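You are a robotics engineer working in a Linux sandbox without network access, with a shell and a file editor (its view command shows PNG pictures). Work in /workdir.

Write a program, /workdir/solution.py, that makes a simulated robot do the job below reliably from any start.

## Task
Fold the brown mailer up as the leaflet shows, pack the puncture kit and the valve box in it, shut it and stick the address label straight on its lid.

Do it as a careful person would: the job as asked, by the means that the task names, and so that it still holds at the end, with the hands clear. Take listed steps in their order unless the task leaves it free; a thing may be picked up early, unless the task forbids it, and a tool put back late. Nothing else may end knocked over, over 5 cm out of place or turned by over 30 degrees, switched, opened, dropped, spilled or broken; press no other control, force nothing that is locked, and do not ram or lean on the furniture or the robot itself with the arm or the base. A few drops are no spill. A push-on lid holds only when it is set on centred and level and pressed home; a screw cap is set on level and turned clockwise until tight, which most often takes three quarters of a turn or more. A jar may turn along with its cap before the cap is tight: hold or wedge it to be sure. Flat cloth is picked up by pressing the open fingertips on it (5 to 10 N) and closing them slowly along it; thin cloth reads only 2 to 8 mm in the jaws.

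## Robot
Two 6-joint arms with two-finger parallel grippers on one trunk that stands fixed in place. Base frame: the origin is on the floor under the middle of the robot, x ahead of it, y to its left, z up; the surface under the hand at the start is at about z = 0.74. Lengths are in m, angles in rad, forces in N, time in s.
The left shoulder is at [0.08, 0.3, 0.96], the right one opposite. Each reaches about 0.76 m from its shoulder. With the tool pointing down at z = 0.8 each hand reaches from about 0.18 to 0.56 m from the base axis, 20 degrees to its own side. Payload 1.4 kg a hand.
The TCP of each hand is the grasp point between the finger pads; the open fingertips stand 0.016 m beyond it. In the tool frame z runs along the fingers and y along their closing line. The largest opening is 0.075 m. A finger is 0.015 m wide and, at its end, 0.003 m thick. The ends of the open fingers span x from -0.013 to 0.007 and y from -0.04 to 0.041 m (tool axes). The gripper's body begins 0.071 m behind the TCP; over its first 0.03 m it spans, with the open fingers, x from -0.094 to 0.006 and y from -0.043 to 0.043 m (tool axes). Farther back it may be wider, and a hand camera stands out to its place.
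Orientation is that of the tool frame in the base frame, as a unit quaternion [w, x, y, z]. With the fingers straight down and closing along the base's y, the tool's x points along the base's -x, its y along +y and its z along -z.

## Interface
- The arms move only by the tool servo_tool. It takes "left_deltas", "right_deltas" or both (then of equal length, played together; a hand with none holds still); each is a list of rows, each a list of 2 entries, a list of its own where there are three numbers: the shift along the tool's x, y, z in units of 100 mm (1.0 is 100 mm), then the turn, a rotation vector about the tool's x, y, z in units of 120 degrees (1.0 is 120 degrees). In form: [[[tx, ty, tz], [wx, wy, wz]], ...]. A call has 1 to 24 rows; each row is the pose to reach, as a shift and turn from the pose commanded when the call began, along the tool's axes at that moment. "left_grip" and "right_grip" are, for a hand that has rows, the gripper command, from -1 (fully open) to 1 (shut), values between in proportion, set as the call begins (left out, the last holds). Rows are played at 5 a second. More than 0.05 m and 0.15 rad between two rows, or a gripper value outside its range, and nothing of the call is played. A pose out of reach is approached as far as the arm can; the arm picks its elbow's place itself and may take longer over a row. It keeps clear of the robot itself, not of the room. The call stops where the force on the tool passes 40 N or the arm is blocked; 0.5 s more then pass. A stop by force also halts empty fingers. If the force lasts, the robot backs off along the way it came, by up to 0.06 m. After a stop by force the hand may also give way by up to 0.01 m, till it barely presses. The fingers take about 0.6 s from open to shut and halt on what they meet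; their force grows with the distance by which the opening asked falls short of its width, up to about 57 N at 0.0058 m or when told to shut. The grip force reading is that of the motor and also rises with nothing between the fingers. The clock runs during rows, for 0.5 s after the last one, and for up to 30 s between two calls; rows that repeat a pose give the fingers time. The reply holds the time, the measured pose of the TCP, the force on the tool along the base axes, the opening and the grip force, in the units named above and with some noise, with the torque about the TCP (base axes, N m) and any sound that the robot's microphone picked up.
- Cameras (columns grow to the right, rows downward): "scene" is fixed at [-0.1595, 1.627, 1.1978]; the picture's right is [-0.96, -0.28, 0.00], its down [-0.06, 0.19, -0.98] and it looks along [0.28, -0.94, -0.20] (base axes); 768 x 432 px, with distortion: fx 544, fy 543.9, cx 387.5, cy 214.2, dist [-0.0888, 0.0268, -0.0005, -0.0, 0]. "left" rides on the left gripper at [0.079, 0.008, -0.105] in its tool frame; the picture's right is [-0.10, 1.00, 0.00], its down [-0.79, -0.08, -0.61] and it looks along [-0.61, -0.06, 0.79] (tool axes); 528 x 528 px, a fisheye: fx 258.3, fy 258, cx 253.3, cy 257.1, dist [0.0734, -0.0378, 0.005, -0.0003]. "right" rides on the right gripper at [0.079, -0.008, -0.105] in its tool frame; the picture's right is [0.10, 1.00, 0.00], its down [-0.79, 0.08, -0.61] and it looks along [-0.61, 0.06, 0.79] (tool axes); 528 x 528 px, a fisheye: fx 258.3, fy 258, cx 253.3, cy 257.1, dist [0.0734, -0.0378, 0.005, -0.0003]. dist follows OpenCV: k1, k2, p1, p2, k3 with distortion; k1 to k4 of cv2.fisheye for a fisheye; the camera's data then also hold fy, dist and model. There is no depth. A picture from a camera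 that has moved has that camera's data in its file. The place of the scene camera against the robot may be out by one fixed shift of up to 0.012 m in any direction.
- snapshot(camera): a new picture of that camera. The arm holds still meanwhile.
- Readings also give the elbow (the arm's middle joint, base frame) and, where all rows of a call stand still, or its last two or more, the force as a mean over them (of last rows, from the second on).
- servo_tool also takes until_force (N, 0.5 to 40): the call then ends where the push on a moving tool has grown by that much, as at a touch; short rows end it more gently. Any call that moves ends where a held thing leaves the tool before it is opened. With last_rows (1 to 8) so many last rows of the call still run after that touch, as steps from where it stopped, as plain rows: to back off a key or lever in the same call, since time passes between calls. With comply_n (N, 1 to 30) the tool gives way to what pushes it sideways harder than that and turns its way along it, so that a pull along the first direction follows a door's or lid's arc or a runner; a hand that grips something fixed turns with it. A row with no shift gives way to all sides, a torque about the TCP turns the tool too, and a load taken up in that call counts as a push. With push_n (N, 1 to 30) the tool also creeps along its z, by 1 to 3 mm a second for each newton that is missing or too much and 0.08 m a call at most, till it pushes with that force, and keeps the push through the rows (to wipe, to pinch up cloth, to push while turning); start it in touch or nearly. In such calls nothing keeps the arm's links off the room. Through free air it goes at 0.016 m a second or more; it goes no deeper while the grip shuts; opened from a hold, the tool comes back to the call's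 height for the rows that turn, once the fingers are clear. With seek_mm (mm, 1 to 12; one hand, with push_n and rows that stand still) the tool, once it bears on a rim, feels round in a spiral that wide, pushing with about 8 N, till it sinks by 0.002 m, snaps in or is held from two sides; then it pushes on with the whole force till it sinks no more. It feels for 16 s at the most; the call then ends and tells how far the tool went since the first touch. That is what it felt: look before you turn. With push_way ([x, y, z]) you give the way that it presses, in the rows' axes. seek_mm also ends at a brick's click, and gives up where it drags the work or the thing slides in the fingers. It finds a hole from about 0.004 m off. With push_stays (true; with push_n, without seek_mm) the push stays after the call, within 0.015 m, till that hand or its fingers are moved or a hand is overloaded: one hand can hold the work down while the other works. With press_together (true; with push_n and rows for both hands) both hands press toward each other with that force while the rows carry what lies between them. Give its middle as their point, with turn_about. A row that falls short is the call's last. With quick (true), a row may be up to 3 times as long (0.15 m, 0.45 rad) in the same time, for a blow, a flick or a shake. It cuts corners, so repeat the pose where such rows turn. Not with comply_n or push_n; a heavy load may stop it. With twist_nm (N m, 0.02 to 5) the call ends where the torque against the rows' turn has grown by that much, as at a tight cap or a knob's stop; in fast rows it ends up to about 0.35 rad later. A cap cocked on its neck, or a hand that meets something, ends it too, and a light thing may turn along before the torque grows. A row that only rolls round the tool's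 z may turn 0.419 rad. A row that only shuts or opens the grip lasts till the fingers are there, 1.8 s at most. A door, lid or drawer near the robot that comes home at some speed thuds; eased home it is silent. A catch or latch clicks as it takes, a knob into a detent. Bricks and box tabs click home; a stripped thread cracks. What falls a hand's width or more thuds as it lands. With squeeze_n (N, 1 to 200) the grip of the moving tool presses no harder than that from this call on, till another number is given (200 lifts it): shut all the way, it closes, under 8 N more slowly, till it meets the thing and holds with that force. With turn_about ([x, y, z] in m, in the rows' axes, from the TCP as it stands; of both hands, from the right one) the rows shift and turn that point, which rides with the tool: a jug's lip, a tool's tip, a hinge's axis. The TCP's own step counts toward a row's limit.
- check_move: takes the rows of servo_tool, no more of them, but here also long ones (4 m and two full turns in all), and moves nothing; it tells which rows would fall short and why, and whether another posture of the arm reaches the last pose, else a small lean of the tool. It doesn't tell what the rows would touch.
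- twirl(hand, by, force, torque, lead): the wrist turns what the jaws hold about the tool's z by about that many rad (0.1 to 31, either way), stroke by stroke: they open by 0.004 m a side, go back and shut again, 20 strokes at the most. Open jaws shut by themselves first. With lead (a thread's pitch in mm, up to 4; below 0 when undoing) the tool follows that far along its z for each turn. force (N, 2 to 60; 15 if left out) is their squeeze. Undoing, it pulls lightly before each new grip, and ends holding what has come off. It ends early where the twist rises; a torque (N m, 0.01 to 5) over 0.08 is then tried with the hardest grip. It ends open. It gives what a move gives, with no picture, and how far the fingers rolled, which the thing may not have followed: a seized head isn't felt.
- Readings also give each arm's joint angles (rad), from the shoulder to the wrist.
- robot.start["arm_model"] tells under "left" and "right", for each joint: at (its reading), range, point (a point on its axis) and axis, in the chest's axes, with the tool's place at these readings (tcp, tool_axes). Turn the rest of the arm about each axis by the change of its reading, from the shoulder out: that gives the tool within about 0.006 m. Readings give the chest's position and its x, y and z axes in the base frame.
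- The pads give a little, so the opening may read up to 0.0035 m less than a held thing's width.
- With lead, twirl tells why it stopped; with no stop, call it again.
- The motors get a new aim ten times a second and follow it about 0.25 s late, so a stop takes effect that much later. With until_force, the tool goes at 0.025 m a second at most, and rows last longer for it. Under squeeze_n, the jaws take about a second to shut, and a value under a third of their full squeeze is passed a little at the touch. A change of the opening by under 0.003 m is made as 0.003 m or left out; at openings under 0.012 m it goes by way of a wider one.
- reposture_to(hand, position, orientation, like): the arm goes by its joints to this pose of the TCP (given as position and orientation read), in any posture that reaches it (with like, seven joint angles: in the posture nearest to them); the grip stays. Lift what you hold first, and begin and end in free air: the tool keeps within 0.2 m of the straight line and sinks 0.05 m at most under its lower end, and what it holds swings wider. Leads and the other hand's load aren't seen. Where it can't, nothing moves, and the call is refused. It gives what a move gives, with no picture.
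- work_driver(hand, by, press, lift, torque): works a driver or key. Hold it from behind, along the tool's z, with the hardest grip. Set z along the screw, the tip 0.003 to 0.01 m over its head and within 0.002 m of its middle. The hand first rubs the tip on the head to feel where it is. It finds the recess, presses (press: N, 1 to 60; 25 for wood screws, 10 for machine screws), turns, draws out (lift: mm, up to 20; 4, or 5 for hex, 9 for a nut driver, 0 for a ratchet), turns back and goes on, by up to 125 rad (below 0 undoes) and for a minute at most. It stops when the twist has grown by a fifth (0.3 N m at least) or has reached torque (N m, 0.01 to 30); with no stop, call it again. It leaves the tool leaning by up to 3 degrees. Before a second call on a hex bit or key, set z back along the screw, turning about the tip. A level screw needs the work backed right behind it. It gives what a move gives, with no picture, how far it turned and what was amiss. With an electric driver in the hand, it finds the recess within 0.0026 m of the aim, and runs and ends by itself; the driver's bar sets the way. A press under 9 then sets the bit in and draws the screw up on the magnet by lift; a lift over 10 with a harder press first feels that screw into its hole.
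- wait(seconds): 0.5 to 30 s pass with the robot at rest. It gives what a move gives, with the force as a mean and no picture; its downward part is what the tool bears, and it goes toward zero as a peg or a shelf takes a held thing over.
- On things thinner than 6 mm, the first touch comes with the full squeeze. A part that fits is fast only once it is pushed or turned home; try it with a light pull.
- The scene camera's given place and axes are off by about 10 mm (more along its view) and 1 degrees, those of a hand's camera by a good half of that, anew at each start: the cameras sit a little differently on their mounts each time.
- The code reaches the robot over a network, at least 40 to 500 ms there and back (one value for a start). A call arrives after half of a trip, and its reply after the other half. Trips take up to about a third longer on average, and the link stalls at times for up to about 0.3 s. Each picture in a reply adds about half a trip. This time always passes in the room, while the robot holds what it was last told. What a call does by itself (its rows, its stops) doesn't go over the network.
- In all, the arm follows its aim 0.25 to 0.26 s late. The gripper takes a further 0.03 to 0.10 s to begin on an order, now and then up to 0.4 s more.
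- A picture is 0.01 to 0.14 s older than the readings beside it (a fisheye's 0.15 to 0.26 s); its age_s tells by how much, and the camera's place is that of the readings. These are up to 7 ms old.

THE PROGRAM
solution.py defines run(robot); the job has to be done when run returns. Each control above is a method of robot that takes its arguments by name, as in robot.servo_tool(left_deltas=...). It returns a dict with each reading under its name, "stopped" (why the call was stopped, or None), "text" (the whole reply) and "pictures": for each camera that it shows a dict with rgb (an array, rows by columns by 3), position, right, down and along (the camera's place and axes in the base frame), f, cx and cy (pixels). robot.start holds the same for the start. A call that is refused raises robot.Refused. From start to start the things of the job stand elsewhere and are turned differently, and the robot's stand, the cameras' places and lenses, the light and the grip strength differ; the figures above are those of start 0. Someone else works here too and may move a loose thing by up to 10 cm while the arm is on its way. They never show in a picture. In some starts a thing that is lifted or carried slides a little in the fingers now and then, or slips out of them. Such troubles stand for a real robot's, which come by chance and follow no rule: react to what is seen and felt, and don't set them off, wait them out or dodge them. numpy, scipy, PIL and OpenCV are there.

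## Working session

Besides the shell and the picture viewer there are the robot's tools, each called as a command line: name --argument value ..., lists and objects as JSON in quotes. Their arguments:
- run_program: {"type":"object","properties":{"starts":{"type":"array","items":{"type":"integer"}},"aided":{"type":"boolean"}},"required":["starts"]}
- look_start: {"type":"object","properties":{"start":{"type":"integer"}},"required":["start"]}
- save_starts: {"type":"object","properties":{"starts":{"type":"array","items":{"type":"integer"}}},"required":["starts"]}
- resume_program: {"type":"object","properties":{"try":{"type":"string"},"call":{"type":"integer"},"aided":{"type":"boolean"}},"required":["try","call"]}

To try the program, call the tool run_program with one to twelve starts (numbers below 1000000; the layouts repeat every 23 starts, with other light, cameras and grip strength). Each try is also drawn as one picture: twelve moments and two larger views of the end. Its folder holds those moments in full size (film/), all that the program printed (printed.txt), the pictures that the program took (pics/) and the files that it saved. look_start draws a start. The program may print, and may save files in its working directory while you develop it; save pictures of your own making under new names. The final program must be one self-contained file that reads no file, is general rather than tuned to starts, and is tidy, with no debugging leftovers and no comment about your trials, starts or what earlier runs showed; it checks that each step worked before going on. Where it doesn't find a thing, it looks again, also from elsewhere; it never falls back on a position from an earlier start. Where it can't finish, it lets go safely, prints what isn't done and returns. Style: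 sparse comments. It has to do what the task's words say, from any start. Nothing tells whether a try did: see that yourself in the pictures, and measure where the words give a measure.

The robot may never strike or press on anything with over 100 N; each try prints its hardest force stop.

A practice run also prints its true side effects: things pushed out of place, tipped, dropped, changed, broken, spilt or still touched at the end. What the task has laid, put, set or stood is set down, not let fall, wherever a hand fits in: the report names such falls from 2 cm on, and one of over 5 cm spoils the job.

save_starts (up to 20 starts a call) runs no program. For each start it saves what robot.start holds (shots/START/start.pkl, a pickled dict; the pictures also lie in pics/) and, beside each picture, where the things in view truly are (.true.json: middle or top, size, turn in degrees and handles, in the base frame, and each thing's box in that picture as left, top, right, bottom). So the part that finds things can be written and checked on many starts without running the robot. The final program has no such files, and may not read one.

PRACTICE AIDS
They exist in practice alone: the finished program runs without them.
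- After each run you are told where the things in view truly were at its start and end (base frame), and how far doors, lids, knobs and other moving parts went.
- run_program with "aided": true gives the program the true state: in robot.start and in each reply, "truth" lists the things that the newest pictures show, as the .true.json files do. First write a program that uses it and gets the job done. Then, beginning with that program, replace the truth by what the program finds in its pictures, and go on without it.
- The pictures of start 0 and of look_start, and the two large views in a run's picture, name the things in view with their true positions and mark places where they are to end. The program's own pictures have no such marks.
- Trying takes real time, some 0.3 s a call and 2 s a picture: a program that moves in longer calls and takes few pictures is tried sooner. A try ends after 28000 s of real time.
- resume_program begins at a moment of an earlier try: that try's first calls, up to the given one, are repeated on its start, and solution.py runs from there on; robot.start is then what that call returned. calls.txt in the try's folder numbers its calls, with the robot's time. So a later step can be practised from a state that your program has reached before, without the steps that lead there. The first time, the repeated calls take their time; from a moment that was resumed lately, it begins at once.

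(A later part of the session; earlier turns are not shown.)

run_program --starts '[23,36,39,42,26,31,32,25,28,30,35,27]' --aided true

```text
start 23: the program ran to its end; ended at 2518 s after 949 calls; force stops 0; side effects: none; picture: runs/082_start23/film.png
truly, at the start (base frame, m): brown mailer middle [0.346, 0.094, 0.741], turned -104.0 degrees; puncture kit middle [0.233, 0.359, 0.748], turned 91.0 degrees; brown mailer inside top [0.35, 0.093, 0.743], turned -104.0 degrees; valve box middle [0.433, 0.349, 0.748], turned -11.0 degrees; address label middle [0.428, -0.119, 0.815], turned -107.0 degrees; brown mailer right front ear middle [0.234, 0.012, 0.741], turned to -0.0 degrees (shut 90.0, open 0.0); brown mailer right outer wall middle [0.318, -0.014, 0.741], turned to 0.0 degrees (shut 90.0, open 0.0); brown mailer right wall top middle [0.31, -0.044, 0.741], turned to 0.0 degrees (shut 90.0, open 0.0); brown mailer right inner wall middle [0.303, -0.073, 0.741], turned to 0.0 degrees (shut 90.0, open 0.0); brown mailer front wall middle [0.26, 0.116, 0.741], turned to 0.0 degrees (shut 90.0, open 0.0); brown mailer right back ear middle [0.404, -0.032, 0.741], turned to 0.0 degrees (shut 90.0, open 0.0); brown mailer left front ear middle [0.288, 0.219, 0.741], turned to -0.0 degrees (shut 90.0, open 0.0); brown mailer left wall top middle [0.381, 0.231, 0.741], turned to 0.0 degrees (shut 90.0, open 0.0); brown mailer left inner wall middle [0.389, 0.26, 0.741], turned to 0.0 degrees (shut 90.0, open 0.0); label feeder middle [0.453, -0.127, 0.777], turned -107.0 degrees; brown mailer back wall middle [0.432, 0.071, 0.741], turned to -0.0 degrees (shut 90.0, open 0.0)
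truly, at the end (base frame, m): brown mailer inside top [0.39, 0.051, 0.743], turned -97.0 degrees; address label middle [0.38, 0.035, 0.796], turned -98.0 degrees; brown mailer left wall top middle [0.396, 0.131, 0.797], turned to 89.1 degrees (shut 90.0, open 0.0); brown mailer left front ear middle [0.362, 0.136, 0.768], turned to 89.5 degrees (shut 90.0, open 0.0); brown mailer left outer wall middle [0.396, 0.135, 0.769], turned to 89.5 degrees (shut 90.0, open 0.0); brown mailer left inner wall middle [0.395, 0.128, 0.77], turned to 90.2 degrees (shut 90.0, open 0.0); brown mailer left lid wing middle [0.394, 0.121, 0.774], turned to 97.7 degrees (shut 90.0, open 0.0); label feeder middle [0.453, -0.127, 0.777], turned -107.0 degrees; brown mailer front wall middle [0.324, 0.06, 0.769], turned to 89.2 degrees (shut 90.0, open 0.0); brown mailer tuck flap middle [0.327, 0.059, 0.768], turned to 88.5 degrees (shut 90.0, open 0.0); brown mailer lid middle [0.386, 0.052, 0.794], turned to 91.0 degrees (shut 90.0, open 0.0); brown mailer right wall top middle [0.375, -0.028, 0.796], turned to 92.6 degrees (shut 90.0, open 0.0); brown mailer right outer wall middle [0.375, -0.031, 0.769], turned to 89.5 degrees (shut 90.0, open 0.0); brown mailer right inner wall middle [0.376, -0.024, 0.769], turned to 86.7 degrees (shut 90.0, open 0.0); brown mailer right lid wing middle [0.376, -0.018, 0.774], turned to 94.8 degrees (shut 90.0, open 0.0); brown mailer back wall middle [0.446, 0.044, 0.769], turned to 91.2 degrees (shut 90.0, open 0.0)
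truly, parts that move: brown mailer right front ear turns from 90 (shut) to 0 (open) degrees: -0 at the start, -5.3 to 160.3 on the way, 89.5 at the end; brown mailer right outer wall turns from 90 (shut) to 0 (open) degrees: 0 at the start, 0 to 90.6 on the way, 89.5 at the end; brown mailer right wall top turns from 90 (shut) to 0 (open) degrees: 0 at the start, -0.1 to 97.9 on the way, 92.6 at the end; brown mailer right inner wall turns from 90 (shut) to 0 (open) degrees: 0 at the start, 0 to 110.4 on the way, 86.7 at the end; brown mailer front wall turns from 90 (shut) to 0 (open) degrees: 0 at the start, 0 to 137.2 on the way, 89.2 at the end; brown mailer right back ear turns from 90 (shut) to 0 (open) degrees: 0 at the start, -70.1 to 151.9 on the way, 89.5 at the end; brown mailer left front ear turns from 90 (shut) to 0 (open) degrees: -0 at the start, -5.3 to 158.4 on the way, 89.5 at the end; brown mailer left wall top turns from 90 (shut) to 0 (open) degrees: 0 at the start, 0 to 98.4 on the way, 89.1 at the end
trying again: moved puncture kit
trying again: moved valve box
done 36 [] [17.9 -3.   0. ]

start 36: the program ran to its end; ended at 1371 s after 571 calls; force stops 0; side effects: none; picture: runs/082_start36/film.png
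truly, at the start (base frame, m): brown mailer middle [0.39, -0.017, 0.741], turned -42.0 degrees; puncture kit middle [0.247, 0.293, 0.748], turned 168.0 degrees; brown mailer inside top [0.393, -0.014, 0.743], turned -42.0 degrees; valve box middle [0.396, 0.38, 0.748], turned 95.0 degrees; address label middle [0.316, -0.325, 0.815], turned -114.0 degrees; brown mailer left front ear middle [0.252, -0.011, 0.741], turned to -0.0 degrees (shut 90.0, open 0.0); brown mailer front wall middle [0.331, -0.083, 0.741], turned to 0.0 degrees (shut 90.0, open 0.0); brown mailer left inner wall middle [0.261, 0.097, 0.741], turned to 0.0 degrees (shut 90.0, open 0.0); brown mailer left back ear middle [0.368, 0.12, 0.741], turned to 0.0 degrees (shut 90.0, open 0.0); brown mailer left wall top middle [0.284, 0.077, 0.741], turned to 0.0 degrees (shut 90.0, open 0.0); brown mailer left outer wall middle [0.307, 0.057, 0.741], turned to 0.0 degrees (shut 90.0, open 0.0); brown mailer left lid wing middle [0.439, 0.178, 0.741], turned to 0.0 degrees (shut 90.0, open 0.0); brown mailer right front ear middle [0.412, -0.154, 0.741], turned to -0.0 degrees (shut 90.0, open 0.0); brown mailer back wall middle [0.449, 0.05, 0.741], turned to -0.0 degrees (shut 90.0, open 0.0); brown mailer right outer wall middle [0.473, -0.091, 0.741], turned to 0.0 degrees (shut 90.0, open 0.0); brown mailer lid middle [0.507, 0.115, 0.741], turned to -0.0 degrees (shut 90.0, open 0.0)
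truly, at the end (base frame, m): brown mailer middle [0.413, 0.185, 0.821], turned -96.0 degrees; puncture kit middle [0.238, 0.221, 0.748], turned 167.0 degrees; brown mailer inside top [0.417, 0.186, 0.821], turned -96.0 degrees; valve box middle [0.399, 0.49, 0.748], turned 27.0 degrees; address label middle [0.316, -0.325, 0.815], turned -114.0 degrees; brown mailer right outer wall middle [0.413, 0.187, 0.909], turned to 89.5 degrees (shut 90.0, open 0.0); brown mailer right inner wall middle [0.413, 0.189, 0.902], turned to 86.6 degrees (shut 90.0, open 0.0); brown mailer right wall top middle [0.416, 0.213, 0.913], turned to 92.7 degrees (shut 90.0, open 0.0); brown mailer right lid wing middle [0.485, 0.262, 0.943], turned to -0.1 degrees (shut 90.0, open 0.0); label feeder middle [0.34, -0.335, 0.777], turned -114.0 degrees; brown mailer back wall middle [0.477, 0.205, 0.829], turned to 89.3 degrees (shut 90.0, open 0.0); brown mailer front wall middle [0.354, 0.217, 0.829], turned to 89.4 degrees (shut 90.0, open 0.0); brown mailer lid middle [0.488, 0.287, 0.855], turned to -1.2 degrees (shut 90.0, open 0.0); brown mailer left inner wall middle [0.418, 0.234, 0.755], turned to 85.4 degrees (shut 90.0, open 0.0); brown mailer left outer wall middle [0.418, 0.236, 0.749], turned to 89.5 degrees (shut 90.0, open 0.0); brown mailer left wall top middle [0.421, 0.26, 0.76], turned to 95.0 degrees (shut 90.0, open 0.0)
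truly, parts that move: brown mailer left front ear turns from 90 (shut) to 0 (open) degrees: -0 at the start, -4.2 to 152.4 on the way, 89.5 at the end; brown mailer front wall turns from 90 (shut) to 0 (open) degrees: 0 at the start, 0 to 136.6 on the way, 89.4 at the end; brown mailer left inner wall turns from 90 (shut) to 0 (open) degrees: 0 at the start, 0 to 108.2 on the way, 85.4 at the end; brown mailer left back ear turns from 90 (shut) to 0 (open) degrees: 0 at the start, -53.2 to 156.6 on the way, 89.5 at the end; brown mailer left wall top turns from 90 (shut) to 0 (open) degrees: 0 at the start, 0 to 98.5 on the way, 95 at the end; brown mailer left outer wall turns from 90 (shut) to 0 (open) degrees: 0 at the start, 0 to 90.6 on the way, 89.5 at the end; brown mailer left lid wing turns from 90 (shut) to 0 (open) degrees: 0 at the start, 0 to 3.9 on the way, 1 at the end; brown mailer right front ear turns from 90 (shut) to 0 (open) degrees: -0 at the start, -4.2 to 155.7 on the way, 89.5 at the end
trying again: missing puncture kit
FAILED GiveUp("the mailer doesn't look as it should")

start 39: the program ran to its end; ended at 1929 s after 765 calls; force stops 0; side effects: none; picture: runs/082_start39/film.png
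truly, at the start (base frame, m): brown mailer middle [0.462, -0.029, 0.741], turned -147.0 degrees; puncture kit middle [0.288, 0.214, 0.748], turned -99.0 degrees; brown mailer inside top [0.464, -0.032, 0.743], turned -147.0 degrees; valve box middle [0.39, 0.232, 0.748], turned 23.0 degrees; address label middle [0.511, -0.396, 0.815], turned -62.0 degrees; brown mailer right inner wall middle [0.318, -0.123, 0.741], turned to 0.0 degrees (shut 90.0, open 0.0); brown mailer right back ear middle [0.421, -0.161, 0.741], turned to 0.0 degrees (shut 90.0, open 0.0); brown mailer right wall top middle [0.344, -0.107, 0.741], turned to 0.0 degrees (shut 90.0, open 0.0); brown mailer right outer wall middle [0.369, -0.09, 0.741], turned to 0.0 degrees (shut 90.0, open 0.0); brown mailer front wall middle [0.414, 0.045, 0.741], turned to 0.0 degrees (shut 90.0, open 0.0); brown mailer right lid wing middle [0.483, -0.228, 0.741], turned to 0.0 degrees (shut 90.0, open 0.0); brown mailer right front ear middle [0.324, -0.014, 0.741], turned to -0.0 degrees (shut 90.0, open 0.0); brown mailer back wall middle [0.511, -0.103, 0.741], turned to -0.0 degrees (shut 90.0, open 0.0); brown mailer left front ear middle [0.504, 0.103, 0.741], turned to -0.0 degrees (shut 90.0, open 0.0); brown mailer lid middle [0.559, -0.176, 0.741], turned to -0.0 degrees (shut 90.0, open 0.0); label feeder middle [0.534, -0.384, 0.777], turned -62.0 degrees
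truly, at the end (base frame, m): brown mailer middle [0.397, -0.143, 0.741], turned -31.0 degrees; brown mailer inside top [0.399, -0.14, 0.743], turned -31.0 degrees; address label middle [0.417, -0.148, 0.796], turned -32.0 degrees; brown mailer front wall middle [0.365, -0.196, 0.769], turned to 89.4 degrees (shut 90.0, open 0.0); brown mailer tuck flap middle [0.366, -0.193, 0.768], turned to 88.4 degrees (shut 90.0, open 0.0); brown mailer lid middle [0.397, -0.143, 0.794], turned to 91.1 degrees (shut 90.0, open 0.0); brown mailer left wall top middle [0.328, -0.101, 0.797], turned to 83.5 degrees (shut 90.0, open 0.0); brown mailer right wall top middle [0.465, -0.185, 0.797], turned to 83.1 degrees (shut 90.0, open 0.0); brown mailer left lid wing middle [0.337, -0.107, 0.774], turned to 95.7 degrees (shut 90.0, open 0.0); brown mailer right inner wall middle [0.462, -0.183, 0.77], turned to 96.1 degrees (shut 90.0, open 0.0); brown mailer left inner wall middle [0.332, -0.103, 0.77], turned to 95.7 degrees (shut 90.0, open 0.0); brown mailer left outer wall middle [0.326, -0.1, 0.769], turned to 89.5 degrees (shut 90.0, open 0.0); brown mailer right outer wall middle [0.468, -0.187, 0.769], turned to 89.5 degrees (shut 90.0, open 0.0); label feeder middle [0.534, -0.384, 0.777], turned -62.0 degrees; brown mailer left back ear middle [0.346, -0.073, 0.767], turned to 89.5 degrees (shut 90.0, open 0.0); brown mailer back wall middle [0.429, -0.091, 0.769], turned to 91.1 degrees (shut 90.0, open 0.0)
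truly, parts that move: brown mailer right inner wall turns from 90 (shut) to 0 (open) degrees: 0 at the start, 0 to 110 on the way, 96.1 at the end; brown mailer right back ear turns from 90 (shut) to 0 (open) degrees: 0 at the start, -63.4 to 153.6 on the way, 90 at the end; brown mailer right wall top turns from 90 (shut) to 0 (open) degrees: 0 at the start, 0 to 98.1 on the way, 83.1 at the end; brown mailer right outer wall turns from 90 (shut) to 0 (open) degrees: 0 at the start, 0 to 90.5 on the way, 89.5 at the end; brown mailer front wall turns from 90 (shut) to 0 (open) degrees: 0 at the start, 0 to 136.9 on the way, 89.4 at the end; brown mailer right lid wing turns from 90 (shut) to 0 (open) degrees: 0 at the start, 0 to 157.2 on the way, 93.5 at the end; brown mailer right front ear turns from 90 (shut) to 0 (open) degrees: -0 at the start, -4.7 to 155.3 on the way, 89.5 at the end; brown mailer back wall turns from 90 (shut) to 0 (open) degrees: -0 at the start, -0 to 157.6 on the way, 91.1 at the end
done 27 [] [19.6  6.1 -0. ]

start 42: the program ran to its end; ended at 1967 s after 824 calls; force stops 0; side effects: none; picture: runs/082_start42/film.png
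truly, at the start (base frame, m): brown mailer middle [0.457, 0.023, 0.741], turned 153.0 degrees; puncture kit middle [0.224, 0.216, 0.748], turned 170.0 degrees; brown mailer inside top [0.455, 0.02, 0.743], turned 153.0 degrees; valve box middle [0.262, 0.34, 0.748], turned -77.0 degrees; address label middle [0.317, -0.369, 0.815], turned -106.0 degrees; brown mailer right lid wing middle [0.295, -0.095, 0.741], turned to 0.0 degrees (shut 90.0, open 0.0); brown mailer right back ear middle [0.322, -0.007, 0.741], turned to 0.0 degrees (shut 90.0, open 0.0); brown mailer lid middle [0.378, -0.135, 0.741], turned to -0.0 degrees (shut 90.0, open 0.0); brown mailer back wall middle [0.417, -0.057, 0.741], turned to -0.0 degrees (shut 90.0, open 0.0); brown mailer tuck flap middle [0.341, -0.209, 0.741], turned to -0.0 degrees (shut 90.0, open 0.0); brown mailer right outer wall middle [0.358, 0.073, 0.741], turned to 0.0 degrees (shut 90.0, open 0.0); brown mailer right wall top middle [0.33, 0.087, 0.741], turned to 0.0 degrees (shut 90.0, open 0.0); brown mailer right inner wall middle [0.303, 0.1, 0.741], turned to 0.0 degrees (shut 90.0, open 0.0); brown mailer left lid wing middle [0.46, -0.177, 0.741], turned to 0.0 degrees (shut 90.0, open 0.0); brown mailer right front ear middle [0.4, 0.15, 0.741], turned to -0.0 degrees (shut 90.0, open 0.0); brown mailer left back ear middle [0.514, -0.103, 0.741], turned to 0.0 degrees (shut 90.0, open 0.0)
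truly, at the end (base frame, m): brown mailer middle [0.38, 0.037, 0.741], turned -92.0 degrees; brown mailer inside top [0.384, 0.036, 0.743], turned -92.0 degrees; address label middle [0.379, 0.019, 0.796], turned -91.0 degrees; label feeder middle [0.342, -0.376, 0.777], turned -106.0 degrees; brown mailer left wall top middle [0.382, 0.117, 0.797], turned to 84.2 degrees (shut 90.0, open 0.0); brown mailer left outer wall middle [0.382, 0.12, 0.769], turned to 89.5 degrees (shut 90.0, open 0.0); brown mailer left inner wall middle [0.382, 0.113, 0.77], turned to 95.0 degrees (shut 90.0, open 0.0); brown mailer left lid wing middle [0.382, 0.105, 0.774], turned to 100.0 degrees (shut 90.0, open 0.0); brown mailer left back ear middle [0.416, 0.116, 0.767], turned to 89.5 degrees (shut 90.0, open 0.0); brown mailer front wall middle [0.318, 0.038, 0.769], turned to 89.4 degrees (shut 90.0, open 0.0); brown mailer right wall top middle [0.378, -0.044, 0.797], turned to 83.3 degrees (shut 90.0, open 0.0); brown mailer lid middle [0.381, 0.037, 0.794], turned to 91.2 degrees (shut 90.0, open 0.0); brown mailer right outer wall middle [0.378, -0.047, 0.769], turned to 89.5 degrees (shut 90.0, open 0.0); brown mailer right inner wall middle [0.378, -0.04, 0.77], turned to 95.9 degrees (shut 90.0, open 0.0); mailer leaflet middle [0.621, -0.419, 0.873], turned -81.0 degrees; brown mailer right lid wing middle [0.378, -0.034, 0.774], turned to 94.4 degrees (shut 90.0, open 0.0)
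truly, parts that move: brown mailer right lid wing turns from 90 (shut) to 0 (open) degrees: 0 at the start, 0 to 159.2 on the way, 94.4 at the end; brown mailer right back ear turns from 90 (shut) to 0 (open) degrees: 0 at the start, -34 to 153.3 on the way, 89.5 at the end; brown mailer lid turns from 90 (shut) to 0 (open) degrees: -0 at the start, -2.7 to 91.5 on the way, 91.2 at the end; brown mailer back wall turns from 90 (shut) to 0 (open) degrees: -0 at the start, -0 to 149.5 on the way, 91 at the end; brown mailer tuck flap turns from 90 (shut) to 0 (open) degrees: -0 at the start, -2 to 117 on the way, 88.3 at the end; brown mailer right outer wall turns from 90 (shut) to 0 (open) degrees: 0 at the start, -0.1 to 90.5 on the way, 89.5 at the end; brown mailer right wall top turns from 90 (shut) to 0 (open) degrees: 0 at the start, -0.5 to 97.9 on the way, 83.3 at the end; brown mailer right inner wall turns from 90 (shut) to 0 (open) degrees: 0 at the start, -0.3 to 110.1 on the way, 95.9 at the end
trying again: moved puncture kit
done 29 [] [16.2  0.8 -0. ]

start 26: the program ran to its end; ended at 2582 s after 1021 calls; force stops 0; side effects: none; picture: runs/082_start26/film.png
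truly, at the start (base frame, m): brown mailer middle [0.555, -0.011, 0.741], turned 70.0 degrees; puncture kit middle [0.244, 0.245, 0.748], turned 178.0 degrees; brown mailer inside top [0.551, -0.01, 0.743], turned 70.0 degrees; valve box middle [0.475, 0.223, 0.748], turned -49.0 degrees; address label middle [0.249, -0.426, 0.815], turned -81.0 degrees; brown mailer tuck flap middle [0.311, 0.078, 0.741], turned to -0.0 degrees (shut 90.0, open 0.0); brown mailer left lid wing middle [0.356, -0.036, 0.741], turned to 0.0 degrees (shut 90.0, open 0.0); brown mailer right lid wing middle [0.42, 0.137, 0.741], turned to 0.0 degrees (shut 90.0, open 0.0); brown mailer lid middle [0.389, 0.05, 0.741], turned to -0.0 degrees (shut 90.0, open 0.0); brown mailer left back ear middle [0.436, -0.082, 0.741], turned to 0.0 degrees (shut 90.0, open 0.0); brown mailer left inner wall middle [0.496, -0.173, 0.741], turned to 0.0 degrees (shut 90.0, open 0.0); brown mailer left wall top middle [0.506, -0.144, 0.741], turned to 0.0 degrees (shut 90.0, open 0.0); brown mailer back wall middle [0.471, 0.019, 0.741], turned to -0.0 degrees (shut 90.0, open 0.0); brown mailer left outer wall middle [0.517, -0.115, 0.741], turned to 0.0 degrees (shut 90.0, open 0.0); brown mailer right back ear middle [0.51, 0.12, 0.741], turned to 0.0 degrees (shut 90.0, open 0.0); brown mailer left front ear middle [0.601, -0.142, 0.741], turned to -0.0 degrees (shut 90.0, open 0.0)
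truly, at the end (base frame, m): brown mailer middle [0.388, -0.143, 0.741], turned -33.0 degrees; address label middle [0.402, -0.15, 0.796], turned -32.0 degrees; label feeder middle [0.274, -0.422, 0.777], turned -81.0 degrees; brown mailer front wall middle [0.354, -0.196, 0.769], turned to 89.2 degrees (shut 90.0, open 0.0); brown mailer lid middle [0.388, -0.143, 0.794], turned to 90.9 degrees (shut 90.0, open 0.0); brown mailer right wall top middle [0.455, -0.187, 0.797], turned to 83.9 degrees (shut 90.0, open 0.0); brown mailer left wall top middle [0.32, -0.1, 0.797], turned to 84.0 degrees (shut 90.0, open 0.0); brown mailer left lid wing middle [0.327, -0.105, 0.774], turned to 91.7 degrees (shut 90.0, open 0.0); brown mailer right inner wall middle [0.452, -0.185, 0.77], turned to 95.3 degrees (shut 90.0, open 0.0); brown mailer left inner wall middle [0.323, -0.102, 0.77], turned to 95.2 degrees (shut 90.0, open 0.0); brown mailer right outer wall middle [0.458, -0.188, 0.769], turned to 89.5 degrees (shut 90.0, open 0.0); brown mailer left outer wall middle [0.317, -0.098, 0.769], turned to 89.5 degrees (shut 90.0, open 0.0); brown mailer left back ear middle [0.338, -0.072, 0.767], turned to 89.6 degrees (shut 90.0, open 0.0); brown mailer back wall middle [0.42, -0.092, 0.769], turned to 91.3 degrees (shut 90.0, open 0.0)
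truly, parts that move: brown mailer tuck flap turns from 90 (shut) to 0 (open) degrees: -0 at the start, -4.3 to 144.3 on the way, 88.6 at the end; brown mailer left lid wing turns from 90 (shut) to 0 (open) degrees: 0 at the start, 0 to 155.3 on the way, 91.7 at the end; brown mailer right lid wing turns from 90 (shut) to 0 (open) degrees: 0 at the start, 0 to 157.3 on the way, 93.5 at the end; brown mailer lid turns from 90 (shut) to 0 (open) degrees: -0 at the start, -2.3 to 91.3 on the way, 90.9 at the end; brown mailer left back ear turns from 90 (shut) to 0 (open) degrees: 0 at the start, -27.8 to 152.5 on the way, 89.6 at the end; brown mailer left inner wall turns from 90 (shut) to 0 (open) degrees: 0 at the start, 0 to 108 on the way, 95.2 at the end; brown mailer left wall top turns from 90 (shut) to 0 (open) degrees: 0 at the start, 0 to 99.3 on the way, 84 at the end; brown mailer back wall turns from 90 (shut) to 0 (open) degrees: -0 at the start, -0 to 147.8 on the way, 91.3 at the end
done 36 [] [13.6  1.3 -0. ]

start 31: the program ran to its end; ended at 2026 s after 823 calls; force stops 0; side effects: none; picture: runs/082_start31/film.png
truly, at the start (base frame, m): brown mailer middle [0.364, 0.071, 0.741], turned -108.0 degrees; puncture kit middle [0.308, 0.434, 0.748], turned -42.0 degrees; brown mailer inside top [0.368, 0.07, 0.743], turned -108.0 degrees; valve box middle [0.32, 0.325, 0.748], turned -172.0 degrees; address label middle [0.325, -0.232, 0.815], turned -127.0 degrees; brown mailer right front ear middle [0.247, -0.003, 0.741], turned to -0.0 degrees (shut 90.0, open 0.0); brown mailer right outer wall middle [0.329, -0.034, 0.741], turned to 0.0 degrees (shut 90.0, open 0.0); brown mailer right wall top middle [0.32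, -0.064, 0.741], turned to 0.0 degrees (shut 90.0, open 0.0); brown mailer right inner wall middle [0.311, -0.092, 0.741], turned to 0.0 degrees (shut 90.0, open 0.0); brown mailer left front ear middle [0.313, 0.2, 0.741], turned to -0.0 degrees (shut 90.0, open 0.0); brown mailer front wall middle [0.279, 0.099, 0.741], turned to 0.0 degrees (shut 90.0, open 0.0); brown mailer left wall top middle [0.408, 0.206, 0.741], turned to 0.0 degrees (shut 90.0, open 0.0); brown mailer right back ear middle [0.414, -0.058, 0.741], turned to 0.0 degrees (shut 90.0, open 0.0); brown mailer left inner wall middle [0.417, 0.235, 0.741], turned to 0.0 degrees (shut 90.0, open 0.0); brown mailer left outer wall middle [0.398, 0.177, 0.741], turned to 0.0 degrees (shut 90.0, open 0.0); brown mailer back wall middle [0.449, 0.044, 0.741], turned to -0.0 degrees (shut 90.0, open 0.0)
truly, at the end (base frame, m): address label middle [0.37, 0.01, 0.796], turned -76.0 degrees; label feeder middle [0.345, -0.247, 0.777], turned -127.0 degrees; brown mailer left wall top middle [0.346, 0.11, 0.797], turned to 82.8 degrees (shut 90.0, open 0.0); brown mailer left outer wall middle [0.345, 0.114, 0.769], turned to 89.5 degrees (shut 90.0, open 0.0); brown mailer left inner wall middle [0.347, 0.107, 0.77], turned to 96.4 degrees (shut 90.0, open 0.0); brown mailer left lid wing middle [0.349, 0.1, 0.774], turned to 97.7 degrees (shut 90.0, open 0.0); brown mailer lid middle [0.366, 0.033, 0.794], turned to 91.1 degrees (shut 90.0, open 0.0); brown mailer right wall top middle [0.386, -0.045, 0.796], turned to 92.6 degrees (shut 90.0, open 0.0); brown mailer right outer wall middle [0.386, -0.048, 0.769], turned to 89.5 degrees (shut 90.0, open 0.0); brown mailer front wall middle [0.306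, 0.018, 0.769], turned to 89.4 degrees (shut 90.0, open 0.0); brown mailer tuck flap middle [0.309, 0.018, 0.768], turned to 88.4 degrees (shut 90.0, open 0.0); brown mailer right inner wall middle [0.385, -0.041, 0.769], turned to 86.6 degrees (shut 90.0, open 0.0); brown mailer right lid wing middle [0.383, -0.036, 0.774], turned to 94.3 degrees (shut 90.0, open 0.0); brown mailer back wall middle [0.425, 0.048, 0.769], turned to 91.1 degrees (shut 90.0, open 0.0)
truly, parts that move: brown mailer right front ear turns from 90 (shut) to 0 (open) degrees: -0 at the start, -9.2 to 172 on the way, 89.7 at the end; brown mailer right outer wall turns from 90 (shut) to 0 (open) degrees: 0 at the start, 0 to 90.7 on the way, 89.5 at the end; brown mailer right wall top turns from 90 (shut) to 0 (open) degrees: 0 at the start, -0.2 to 98.1 on the way, 92.6 at the end; brown mailer right inner wall turns from 90 (shut) to 0 (open) degrees: 0 at the start, -0.1 to 110.5 on the way, 86.6 at the end; brown mailer left front ear turns from 90 (shut) to 0 (open) degrees: -0 at the start, -9.2 to 153.4 on the way, 89.5 at the end; brown mailer front wall turns from 90 (shut) to 0 (open) degrees: 0 at the start, 0 to 139 on the way, 89.4 at the end; brown mailer left wall top turns from 90 (shut) to 0 (open) degrees: 0 at the start, 0 to 98.8 on the way, 82.8 at the end; brown mailer right back ear turns from 90 (shut) to 0 (open) degrees: 0 at the start, -67.9 to 151.3 on the way, 89.5 at the end
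done 31 [] [23.4 -0.8 -0. ]

start 32: the program ran to its end; ended at 2374 s after 935 calls; force stops 0; side effects: none; picture: runs/082_start32/film.png
truly, at the start (base frame, m): brown mailer middle [0.564, 0.148, 0.741], turned 114.0 degrees; puncture kit middle [0.398, 0.388, 0.748], turned -67.0 degrees; brown mailer inside top [0.56, 0.147, 0.743], turned 114.0 degrees; valve box middle [0.608, 0.394, 0.748], turned 19.0 degrees; address label middle [0.525, -0.194, 0.815], turned -80.0 degrees; brown mailer tuck flap middle [0.327, 0.041, 0.741], turned to -0.0 degrees (shut 90.0, open 0.0); brown mailer left lid wing middle [0.439, -0.009, 0.741], turned to 0.0 degrees (shut 90.0, open 0.0); brown mailer lid middle [0.403, 0.076, 0.741], turned to 0.0 degrees (shut 90.0, open 0.0); brown mailer right lid wing middle [0.363, 0.159, 0.741], turned to 0.0 degrees (shut 90.0, open 0.0); brown mailer right back ear middle [0.44, 0.21, 0.741], turned to 0.0 degrees (shut 90.0, open 0.0); brown mailer back wall middle [0.482, 0.112, 0.741], turned to 0.0 degrees (shut 90.0, open 0.0); brown mailer left back ear middle [0.528, 0.015, 0.741], turned to 0.0 degrees (shut 90.0, open 0.0); brown mailer right inner wall middle [0.493, 0.305, 0.741], turned to 0.0 degrees (shut 90.0, open 0.0); brown mailer right wall top middle [0.505, 0.278, 0.741], turned to 0.0 degrees (shut 90.0, open 0.0); brown mailer right outer wall middle [0.518, 0.25, 0.741], turned to 0.0 degrees (shut 90.0, open 0.0); label feeder middle [0.551, -0.189, 0.777], turned -80.0 degrees
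truly, at the end (base frame, m): brown mailer middle [0.433, 0.037, 0.741], turned -121.0 degrees; brown mailer inside top [0.436, 0.035, 0.743], turned -121.0 degrees; address label middle [0.424, 0.021, 0.796], turned -121.0 degrees; brown mailer left front ear middle [0.445, 0.123, 0.768], turned to 89.5 degrees (shut 90.0, open 0.0); brown mailer left wall top middle [0.475, 0.105, 0.796], turned to 93.6 degrees (shut 90.0, open 0.0); brown mailer front wall middle [0.38, 0.069, 0.769], turned to 89.5 degrees (shut 90.0, open 0.0); brown mailer tuck flap middle [0.383, 0.067, 0.768], turned to 88.0 degrees (shut 90.0, open 0.0); brown mailer left outer wall middle [0.476, 0.108, 0.769], turned to 89.5 degrees (shut 90.0, open 0.0); brown mailer left lid wing middle [0.469, 0.096, 0.774], turned to 97.7 degrees (shut 90.0, open 0.0); brown mailer left inner wall middle [0.473, 0.102, 0.769], turned to 85.7 degrees (shut 90.0, open 0.0); brown mailer right wall top middle [0.391, -0.032, 0.796], turned to 92.5 degrees (shut 90.0, open 0.0); label feeder middle [0.551, -0.189, 0.777], turned -80.0 degrees; brown mailer lid middle [0.434, 0.036, 0.794], turned to 91.5 degrees (shut 90.0, open 0.0); brown mailer right outer wall middle [0.39, -0.035, 0.769], turned to 89.5 degrees (shut 90.0, open 0.0); brown mailer right inner wall middle [0.393, -0.028, 0.769], turned to 86.7 degrees (shut 90.0, open 0.0); brown mailer right lid wing middle [0.397, -0.023, 0.774], turned to 94.7 degrees (shut 90.0, open 0.0)
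truly, parts that move: brown mailer tuck flap turns from 90 (shut) to 0 (open) degrees: -0 at the start, -6 to 130.6 on the way, 88 at the end; brown mailer left lid wing turns from 90 (shut) to 0 (open) degrees: 0 at the start, 0 to 165.7 on the way, 97.7 at the end; brown mailer lid turns from 90 (shut) to 0 (open) degrees: 0 at the start, -3.5 to 91.5 on the way, 91.5 at the end; brown mailer right lid wing turns from 90 (shut) to 0 (open) degrees: 0 at the start, 0 to 160.6 on the way, 94.7 at the end; brown mailer right back ear turns from 90 (shut) to 0 (open) degrees: 0 at the start, -50.7 to 151.5 on the way, 89.5 at the end; brown mailer back wall turns from 90 (shut) to 0 (open) degrees: 0 at the start, 0 to 153.8 on the way, 90.7 at the end; brown mailer left back ear turns from 90 (shut) to 0 (open) degrees: 0 at the start, -50.7 to 153.2 on the way, 90 at the end; brown mailer right inner wall turns from 90 (shut) to 0 (open) degrees: 0 at the start, -0.2 to 109.9 on the way, 86.7 at the end
done 35 [] [19.5  0.9  0. ]

start 25: the program ran to its end; ended at 2197 s after 875 calls; force stops 0; side effects: none; picture: runs/082_start25/film.png
truly, at the start (base frame, m): brown mailer middle [0.443, 0.106, 0.741], turned -68.0 degrees; puncture kit middle [0.391, 0.404, 0.748], turned -130.0 degrees; brown mailer inside top [0.446, 0.107, 0.743], turned -68.0 degrees; valve box middle [0.532, 0.401, 0.748], turned -53.0 degrees; address label middle [0.329, -0.149, 0.815], turned -68.0 degrees; brown mailer left inner wall middle [0.379, 0.266, 0.741], turned to 0.0 degrees (shut 90.0, open 0.0); brown mailer left wall top middle [0.39, 0.238, 0.741], turned to 0.0 degrees (shut 90.0, open 0.0); brown mailer left outer wall middle [0.402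, 0.209, 0.741], turned to 0.0 degrees (shut 90.0, open 0.0); label feeder middle [0.354, -0.139, 0.777], turned -68.0 degrees; brown mailer left back ear middle [0.485, 0.238, 0.741], turned to 0.0 degrees (shut 90.0, open 0.0); brown mailer front wall middle [0.36, 0.073, 0.741], turned to 0.0 degrees (shut 90.0, open 0.0); brown mailer right front ear middle [0.401, -0.026, 0.741], turned to -0.0 degrees (shut 90.0, open 0.0); brown mailer left front ear middle [0.321, 0.173, 0.741], turned to -0.0 degrees (shut 90.0, open 0.0); brown mailer left lid wing middle [0.574, 0.257, 0.741], turned to 0.0 degrees (shut 90.0, open 0.0); brown mailer right outer wall middle [0.483, 0.003, 0.741], turned to 0.0 degrees (shut 90.0, open 0.0); brown mailer right wall top middle [0.495, -0.026, 0.741], turned to 0.0 degrees (shut 90.0, open 0.0)
truly, at the end (base frame, m): brown mailer middle [0.418, 0.052, 0.741], turned -122.0 degrees; brown mailer inside top [0.422, 0.049, 0.743], turned -122.0 degrees; address label middle [0.408, 0.038, 0.796], turned -122.0 degrees; label feeder middle [0.354, -0.139, 0.777], turned -68.0 degrees; brown mailer left front ear middle [0.432, 0.138, 0.768], turned to 89.5 degrees (shut 90.0, open 0.0); brown mailer left wall top middle [0.461, 0.119, 0.797], turned to 84.2 degrees (shut 90.0, open 0.0); brown mailer front wall middle [0.366, 0.085, 0.769], turned to 89.3 degrees (shut 90.0, open 0.0); brown mailer tuck flap middle [0.368, 0.083, 0.768], turned to 88.6 degrees (shut 90.0, open 0.0); brown mailer left lid wing middle [0.455, 0.111, 0.774], turned to 96.9 degrees (shut 90.0, open 0.0); brown mailer left outer wall middle [0.463, 0.122, 0.769], turned to 89.5 degrees (shut 90.0, open 0.0); brown mailer left inner wall middle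 [0.459, 0.116, 0.77], turned to 95.0 degrees (shut 90.0, open 0.0); brown mailer lid middle [0.419, 0.051, 0.794], turned to 90.9 degrees (shut 90.0, open 0.0); brown mailer right wall top middle [0.375, -0.016, 0.796], turned to 92.5 degrees (shut 90.0, open 0.0); brown mailer right outer wall middle [0.374, -0.019, 0.769], turned to 89.5 degrees (shut 90.0, open 0.0); brown mailer right inner wall middle [0.377, -0.013, 0.769], turned to 86.7 degrees (shut 90.0, open 0.0); brown mailer right lid wing middle [0.38, -0.007, 0.774], turned to 95.4 degrees (shut 90.0, open 0.0)
truly, parts that move: brown mailer left inner wall turns from 90 (shut) to 0 (open) degrees: 0 at the start, 0 to 106.5 on the way, 95 at the end; brown mailer left wall top turns from 90 (shut) to 0 (open) degrees: 0 at the start, 0 to 99 on the way, 84.2 at the end; brown mailer left outer wall turns from 90 (shut) to 0 (open) degrees: 0 at the start, 0 to 90.5 on the way, 89.5 at the end; brown mailer left back ear turns from 90 (shut) to 0 (open) degrees: 0 at the start, -73.6 to 150.2 on the way, 89.5 at the end; brown mailer front wall turns from 90 (shut) to 0 (open) degrees: 0 at the start, 0 to 138.7 on the way, 89.3 at the end; brown mailer right front ear turns from 90 (shut) to 0 (open) degrees: -0 at the start, -8.4 to 162.1 on the way, 89.5 at the end; brown mailer left front ear turns from 90 (shut) to 0 (open) degrees: -0 at the start, -8.4 to 150.6 on the way, 89.5 at the end; brown mailer left lid wing turns from 90 (shut) to 0 (open) degrees: 0 at the start, 0 to 163.4 on the way, 96.9 at the end
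trying again: moved valve box
done 32 [] [15.9 -0.8  0. ]

start 28: the program ran to its end; ended at 782 s after 284 calls; force stops 0; side effects: none; picture: runs/082_start28/film.png
truly, at the start (base frame, m): brown mailer middle [0.301, 0.09, 0.741], turned -167.0 degrees; puncture kit middle [0.268, 0.28, 0.748], turned 99.0 degrees; brown mailer inside top [0.302, 0.086, 0.743], turned -167.0 degrees; valve box middle [0.468, 0.365, 0.748], turned 43.0 degrees; address label middle [0.409, -0.286, 0.815], turned -63.0 degrees; brown mailer right back ear middle [0.217, -0.019, 0.741], turned to 0.0 degrees (shut 90.0, open 0.0); brown mailer back wall middle [0.321, 0.004, 0.741], turned to -0.0 degrees (shut 90.0, open 0.0); brown mailer front wall middle [0.281, 0.177, 0.741], turned to 0.0 degrees (shut 90.0, open 0.0); brown mailer right lid wing middle [0.252, -0.104, 0.741], turned to 0.0 degrees (shut 90.0, open 0.0); brown mailer left front ear middle [0.385, 0.2, 0.741], turned to -0.0 degrees (shut 90.0, open 0.0); brown mailer lid middle [0.341, -0.081, 0.741], turned to -0.0 degrees (shut 90.0, open 0.0); brown mailer right outer wall middle [0.193, 0.065, 0.741], turned to 0.0 degrees (shut 90.0, open 0.0); brown mailer right wall top middle [0.163, 0.058, 0.741], turned to -0.0 degrees (shut 90.0, open 0.0); brown mailer left outer wall middle [0.409, 0.116, 0.741], turned to 0.0 degrees (shut 90.0, open 0.0); brown mailer right inner wall middle [0.133, 0.051, 0.741], turned to -0.0 degrees (shut 90.0, open 0.0); brown mailer tuck flap middle [0.36, -0.163, 0.741], turned to -0.0 degrees (shut 90.0, open 0.0)
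truly, at the end (base frame, m): brown mailer middle [0.348, 0.144, 0.742], turned -151.0 degrees; puncture kit middle [0.389, 0.495, 0.748], turned -152.0 degrees; brown mailer inside top [0.35, 0.141, 0.743], turned -151.0 degrees; valve box middle [0.468, 0.365, 0.748], turned 43.0 degrees; address label middle [0.409, -0.286, 0.815], turned -63.0 degrees; brown mailer back wall middle [0.391, 0.066, 0.745], turned to 7.8 degrees (shut 90.0, open 0.0); brown mailer left outer wall middle [0.446, 0.197, 0.742], turned to 0.9 degrees (shut 90.0, open 0.0); brown mailer left back ear middle [0.484, 0.118, 0.745], turned to 0.1 degrees (shut 90.0, open 0.0); brown mailer front wall middle [0.307, 0.22, 0.751], turned to 20.6 degrees (shut 90.0, open 0.0); brown mailer left wall top middle [0.473, 0.212, 0.742], turned to -0.0 degrees (shut 90.0, open 0.0); brown mailer lid middle [0.432, -0.01, 0.757], turned to 0.4 degrees (shut 90.0, open 0.0); brown mailer left front ear middle [0.402, 0.271, 0.751], turned to 0.0 degrees (shut 90.0, open 0.0); brown mailer left lid wing middle [0.514, 0.033, 0.758], turned to 0.1 degrees (shut 90.0, open 0.0); brown mailer right back ear middle [0.296, 0.016, 0.745], turned to 0.4 degrees (shut 90.0, open 0.0); brown mailer left inner wall middle [0.5, 0.226, 0.743], turned to -0.0 degrees (shut 90.0, open 0.0); brown mailer right outer wall middle [0.251, 0.091, 0.742], turned to 1.0 degrees (shut 90.0, open 0.0)
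truly, parts that move: brown mailer right back ear turns from 90 (shut) to 0 (open) degrees: 0 at the start, 0 to 0.4 on the way, 0.4 at the end; brown mailer back wall turns from 90 (shut) to 0 (open) degrees: -0 at the start, -0 to 28.2 on the way, 7.8 at the end; brown mailer front wall turns from 90 (shut) to 0 (open) degrees: 0 at the start, 0 to 42 on the way, 20.6 at the end; brown mailer right lid wing turns from 90 (shut) to 0 (open) degrees: 0 at the start, 0 to 0.3 on the way, 0.3 at the end; brown mailer left front ear turns from 90 (shut) to 0 (open) degrees: -0 at the start, -0 to -0 on the way, 0 at the end; brown mailer lid turns from 90 (shut) to 0 (open) degrees: -0 at the start, -0 to 0.6 on the way, 0.4 at the end; brown mailer right outer wall turns from 90 (shut) to 0 (open) degrees: 0 at the start, 0 to 1.5 on the way, 1 at the end; brown mailer right wall top turns from 90 (shut) to 0 (open) degrees: -0 at the start, -2.2 to -0 on the way, -1 at the end
FAILED GiveUp("the step 'tilt back' doesn't come off")

start 30: the program ran to its end; ended at 2311 s after 967 calls; force stops 0; side effects: none; picture: runs/082_start30/film.png
truly, at the start (base frame, m): brown mailer middle [0.558, 0.012, 0.741], turned 84.0 degrees; puncture kit middle [0.36, 0.245, 0.748], turned 126.0 degrees; brown mailer inside top [0.554, 0.012, 0.743], turned 84.0 degrees; valve box middle [0.373, 0.358, 0.748], turned 16.0 degrees; address label middle [0.297, -0.217, 0.815], turned -65.0 degrees; brown mailer tuck flap middle [0.3, 0.037, 0.741], turned to -0.0 degrees (shut 90.0, open 0.0); label feeder middle [0.321, -0.206, 0.777], turned -65.0 degrees; brown mailer left lid wing middle [0.372, -0.062, 0.741], turned to 0.0 degrees (shut 90.0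, open 0.0); brown mailer right lid wing middle [0.39, 0.121, 0.741], turned to 0.0 degrees (shut 90.0, open 0.0); brown mailer lid middle [0.383, 0.029, 0.741], turned to -0.0 degrees (shut 90.0, open 0.0); brown mailer right back ear middle [0.482, 0.127, 0.741], turned to 0.0 degrees (shut 90.0, open 0.0); brown mailer left back ear middle [0.461, -0.086, 0.741], turned to 0.0 degrees (shut 90.0, open 0.0); brown mailer back wall middle [0.47, 0.021, 0.741], turned to -0.0 degrees (shut 90.0, open 0.0); brown mailer right inner wall middle [0.575, 0.183, 0.741], turned to 0.0 degrees (shut 90.0, open 0.0); brown mailer right wall top middle [0.572, 0.153, 0.741], turned to 0.0 degrees (shut 90.0, open 0.0); brown mailer right outer wall middle [0.569, 0.122, 0.741], turned to 0.0 degrees (shut 90.0, open 0.0)
truly, at the end (base frame, m): address label middle [0.387, 0.003, 0.796], turned -77.0 degrees; label feeder middle [0.321, -0.206, 0.777], turned -65.0 degrees; brown mailer left wall top middle [0.363, 0.098, 0.797], turned to 83.8 degrees (shut 90.0, open 0.0); brown mailer left outer wall middle [0.362, 0.101, 0.769], turned to 89.5 degrees (shut 90.0, open 0.0); brown mailer left inner wall middle [0.364, 0.095, 0.77], turned to 95.4 degrees (shut 90.0, open 0.0); brown mailer left lid wing middle [0.365, 0.088, 0.774], turned to 97.2 degrees (shut 90.0, open 0.0); brown mailer right front ear middle [0.367, -0.066, 0.768], turned to 89.5 degrees (shut 90.0, open 0.0); brown mailer right wall top middle [0.4, -0.058, 0.796], turned to 92.5 degrees (shut 90.0, open 0.0); brown mailer right outer wall middle [0.401, -0.061, 0.769], turned to 89.5 degrees (shut 90.0, open 0.0); brown mailer right inner wall middle [0.399, -0.054, 0.769], turned to 86.7 degrees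 (shut 90.0, open 0.0); brown mailer right lid wing middle [0.397, -0.047, 0.774], turned to 99.0 degrees (shut 90.0, open 0.0); brown mailer lid middle [0.382, 0.02, 0.794], turned to 91.3 degrees (shut 90.0, open 0.0); brown mailer front wall middle [0.322, 0.006, 0.769], turned to 89.5 degrees (shut 90.0, open 0.0); brown mailer tuck flap middle [0.325, 0.007, 0.768], turned to 88.2 degrees (shut 90.0, open 0.0); brown mailer back wall middle [0.441, 0.034, 0.769], turned to 90.9 degrees (shut 90.0, open 0.0)
truly, parts that move: brown mailer tuck flap turns from 90 (shut) to 0 (open) degrees: -0 at the start, -4.9 to 117.1 on the way, 88.2 at the end; brown mailer left lid wing turns from 90 (shut) to 0 (open) degrees: 0 at the start, 0 to 164 on the way, 97.2 at the end; brown mailer right lid wing turns from 90 (shut) to 0 (open) degrees: 0 at the start, 0 to 165.4 on the way, 99 at the end; brown mailer lid turns from 90 (shut) to 0 (open) degrees: -0 at the start, -2.7 to 91.5 on the way, 91.3 at the end; brown mailer right back ear turns from 90 (shut) to 0 (open) degrees: 0 at the start, -30 to 152.5 on the way, 89.5 at the end; brown mailer left back ear turns from 90 (shut) to 0 (open) degrees: 0 at the start, -30 to 152.7 on the way, 89.5 at the end; brown mailer back wall turns from 90 (shut) to 0 (open) degrees: -0 at the start, -0 to 148.5 on the way, 90.9 at the end; brown mailer right inner wall turns from 90 (shut) to 0 (open) degrees: 0 at the start, 0 to 109.8 on the way, 86.7 at the end
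done 35 [] [19.3  1.4  0. ]

start 35: the program ran to its end; ended at 2125 s after 847 calls; force stops 0; side effects: none; picture: runs/082_start35/film.png
truly, at the start (base frame, m): brown mailer middle [0.483, -0.093, 0.741], turned 126.0 degrees; puncture kit middle [0.377, 0.338, 0.748], turned -10.0 degrees; brown mailer inside top [0.479, -0.095, 0.743], turned 126.0 degrees; valve box middle [0.422, 0.185, 0.748], turned 121.0 degrees; address label middle [0.369, -0.426, 0.815], turned -92.0 degrees; brown mailer lid middle [0.34, -0.197, 0.741], turned to -0.0 degrees (shut 90.0, open 0.0); brown mailer tuck flap middle [0.272, -0.246, 0.741], turned to -0.0 degrees (shut 90.0, open 0.0); brown mailer back wall middle [0.411, -0.146, 0.741], turned to -0.0 degrees (shut 90.0, open 0.0); brown mailer right lid wing middle [0.284, -0.124, 0.741], turned to 0.0 degrees (shut 90.0, open 0.0); brown mailer left lid wing middle [0.393, -0.272, 0.741], turned to 0.0 degrees (shut 90.0, open 0.0); brown mailer right inner wall middle [0.381, 0.046, 0.741], turned to 0.0 degrees (shut 90.0, open 0.0); brown mailer right back ear middle [0.349, -0.058, 0.741], turned to 0.0 degrees (shut 90.0, open 0.0); brown mailer left back ear middle [0.475, -0.231, 0.741], turned to 0.0 degrees (shut 90.0, open 0.0); brown mailer right wall top middle [0.399, 0.022, 0.741], turned to 0.0 degrees (shut 90.0, open 0.0); brown mailer right outer wall middle [0.417, -0.003, 0.741], turned to 0.0 degrees (shut 90.0, open 0.0); label feeder middle [0.395, -0.427, 0.777], turned -92.0 degrees
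truly, at the end (base frame, m): brown mailer middle [0.369, 0.016, 0.741], turned -83.0 degrees; address label middle [0.366, -0.002, 0.796], turned -84.0 degrees; label feeder middle [0.395, -0.427, 0.777], turned -92.0 degrees; brown mailer left wall top middle [0.36, 0.096, 0.797], turned to 85.5 degrees (shut 90.0, open 0.0); brown mailer left outer wall middle [0.36, 0.099, 0.769], turned to 89.5 degrees (shut 90.0, open 0.0); brown mailer left inner wall middle [0.36, 0.092, 0.77], turned to 93.7 degrees (shut 90.0, open 0.0); brown mailer left lid wing middle [0.361, 0.086, 0.774], turned to 92.5 degrees (shut 90.0, open 0.0); brown mailer right wall top middle [0.378, -0.064, 0.797], turned to 83.0 degrees (shut 90.0, open 0.0); brown mailer right outer wall middle [0.379, -0.067, 0.769], turned to 89.5 degrees (shut 90.0, open 0.0); brown mailer right inner wall middle [0.378, -0.06, 0.77], turned to 96.1 degrees (shut 90.0, open 0.0); brown mailer right lid wing middle [0.377, -0.054, 0.774], turned to 94.6 degrees (shut 90.0, open 0.0); brown mailer lid middle [0.37, 0.016, 0.794], turned to 90.9 degrees (shut 90.0, open 0.0); brown mailer front wall middle [0.308, 0.009, 0.769], turned to 89.1 degrees (shut 90.0, open 0.0); brown mailer back wall middle [0.43, 0.023, 0.769], turned to 91.3 degrees (shut 90.0, open 0.0)
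truly, parts that move: brown mailer lid turns from 90 (shut) to 0 (open) degrees: -0 at the start, -2.3 to 91.5 on the way, 90.9 at the end; brown mailer tuck flap turns from 90 (shut) to 0 (open) degrees: -0 at the start, -4.4 to 135.8 on the way, 88.7 at the end; brown mailer back wall turns from 90 (shut) to 0 (open) degrees: -0 at the start, -0 to 149 on the way, 91.3 at the end; brown mailer right lid wing turns from 90 (shut) to 0 (open) degrees: 0 at the start, -2.2 to 159.1 on the way, 94.6 at the end; brown mailer left lid wing turns from 90 (shut) to 0 (open) degrees: 0 at the start, 0 to 156.7 on the way, 92.5 at the end; brown mailer right inner wall turns from 90 (shut) to 0 (open) degrees: 0 at the start, 0 to 109.9 on the way, 96.1 at the end; brown mailer right back ear turns from 90 (shut) to 0 (open) degrees: 0 at the start, -32.6 to 154.7 on the way, 89.5 at the end; brown mailer left back ear turns from 90 (shut) to 0 (open) degrees: 0 at the start, -32.6 to 147.9 on the way, 89.5 at the end
trying again: missing valve box
done 30 [] [17.1 -4.5 -0. ]

start 27: the program ran to its end; ended at 2194 s after 903 calls; force stops 0; side effects: none; picture: runs/082_start27/film.png
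truly, at the start (base frame, m): brown mailer middle [0.343, 0.023, 0.741], turned -61.0 degrees; puncture kit middle [0.251, 0.323, 0.748], turned 49.0 degrees; brown mailer inside top [0.347, 0.025, 0.743], turned -61.0 degrees; valve box middle [0.397, 0.271, 0.748], turned -140.0 degrees; address label middle [0.462, -0.26, 0.815], turned -76.0 degrees; brown mailer front wall middle [0.266, -0.02, 0.741], turned to 0.0 degrees (shut 90.0, open 0.0); brown mailer left back ear middle [0.368, 0.159, 0.741], turned to 0.0 degrees (shut 90.0, open 0.0); brown mailer right front ear middle [0.318, -0.113, 0.741], turned to -0.0 degrees (shut 90.0, open 0.0); brown mailer left wall top middle [0.275, 0.147, 0.741], turned to 0.0 degrees (shut 90.0, open 0.0); brown mailer left inner wall middle [0.26, 0.174, 0.741], turned to 0.0 degrees (shut 90.0, open 0.0); brown mailer left outer wall middle [0.29, 0.12, 0.741], turned to 0.0 degrees (shut 90.0, open 0.0); brown mailer left lid wing middle [0.455, 0.19, 0.741], turned to 0.0 degrees (shut 90.0, open 0.0); brown mailer right outer wall middle [0.397, -0.074, 0.741], turned to 0.0 degrees (shut 90.0, open 0.0); brown mailer right wall top middle [0.412, -0.101, 0.741], turned to 0.0 degrees (shut 90.0, open 0.0); brown mailer left front ear middle [0.215, 0.075, 0.741], turned to -0.0 degrees (shut 90.0, open 0.0); brown mailer back wall middle [0.421, 0.066, 0.741], turned to -0.0 degrees (shut 90.0, open 0.0)
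truly, at the end (base frame, m): brown mailer middle [0.376, 0.033, 0.741], turned -97.0 degrees; brown mailer inside top [0.38, 0.032, 0.743], turned -97.0 degrees; address label middle [0.378, 0.015, 0.796], turned -96.0 degrees; label feeder middle [0.487, -0.254, 0.777], turned -76.0 degrees; brown mailer left wall top middle [0.385, 0.112, 0.797], turned to 84.5 degrees (shut 90.0, open 0.0); brown mailer left front ear middle [0.351, 0.116, 0.768], turned to 89.5 degrees (shut 90.0, open 0.0); brown mailer left outer wall middle [0.386, 0.116, 0.769], turned to 89.5 degrees (shut 90.0, open 0.0); brown mailer left inner wall middle [0.385, 0.108, 0.77], turned to 94.7 degrees (shut 90.0, open 0.0); brown mailer left lid wing middle [0.384, 0.103, 0.774], turned to 94.1 degrees (shut 90.0, open 0.0); brown mailer right wall top middle [0.367, -0.047, 0.796], turned to 92.6 degrees (shut 90.0, open 0.0); brown mailer right front ear middle [0.333, -0.043, 0.768], turned to 89.5 degrees (shut 90.0, open 0.0); brown mailer right outer wall middle [0.367, -0.05, 0.769], turned to 89.5 degrees (shut 90.0, open 0.0); brown mailer right inner wall middle [0.368, -0.043, 0.769], turned to 86.7 degrees (shut 90.0, open 0.0); brown mailer right lid wing middle [0.368, -0.039, 0.774], turned to 89.6 degrees (shut 90.0, open 0.0); brown mailer front wall middle [0.315, 0.04, 0.769], turned to 89.4 degrees (shut 90.0, open 0.0); brown mailer tuck flap middle [0.318, 0.039, 0.768], turned to 88.4 degrees (shut 90.0, open 0.0)
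truly, parts that move: brown mailer front wall turns from 90 (shut) to 0 (open) degrees: 0 at the start, 0 to 136.5 on the way, 89.4 at the end; brown mailer left back ear turns from 90 (shut) to 0 (open) degrees: 0 at the start, -63.3 to 146.8 on the way, 89.5 at the end; brown mailer right front ear turns from 90 (shut) to 0 (open) degrees: -0 at the start, -4 to 157.5 on the way, 89.5 at the end; brown mailer left wall top turns from 90 (shut) to 0 (open) degrees: 0 at the start, 0 to 98.3 on the way, 84.5 at the end; brown mailer left inner wall turns from 90 (shut) to 0 (open) degrees: 0 at the start, 0 to 108.3 on the way, 94.7 at the end; brown mailer left outer wall turns from 90 (shut) to 0 (open) degrees: 0 at the start, 0 to 90.5 on the way, 89.5 at the end; brown mailer left lid wing turns from 90 (shut) to 0 (open) degrees: 0 at the start, -0.2 to 158.3 on the way, 94.1 at the end; brown mailer right outer wall turns from 90 (shut) to 0 (open) degrees: 0 at the start, 0 to 90.5 on the way, 89.5 at the end
done 33 [] [16.2  4.7  0. ]
```

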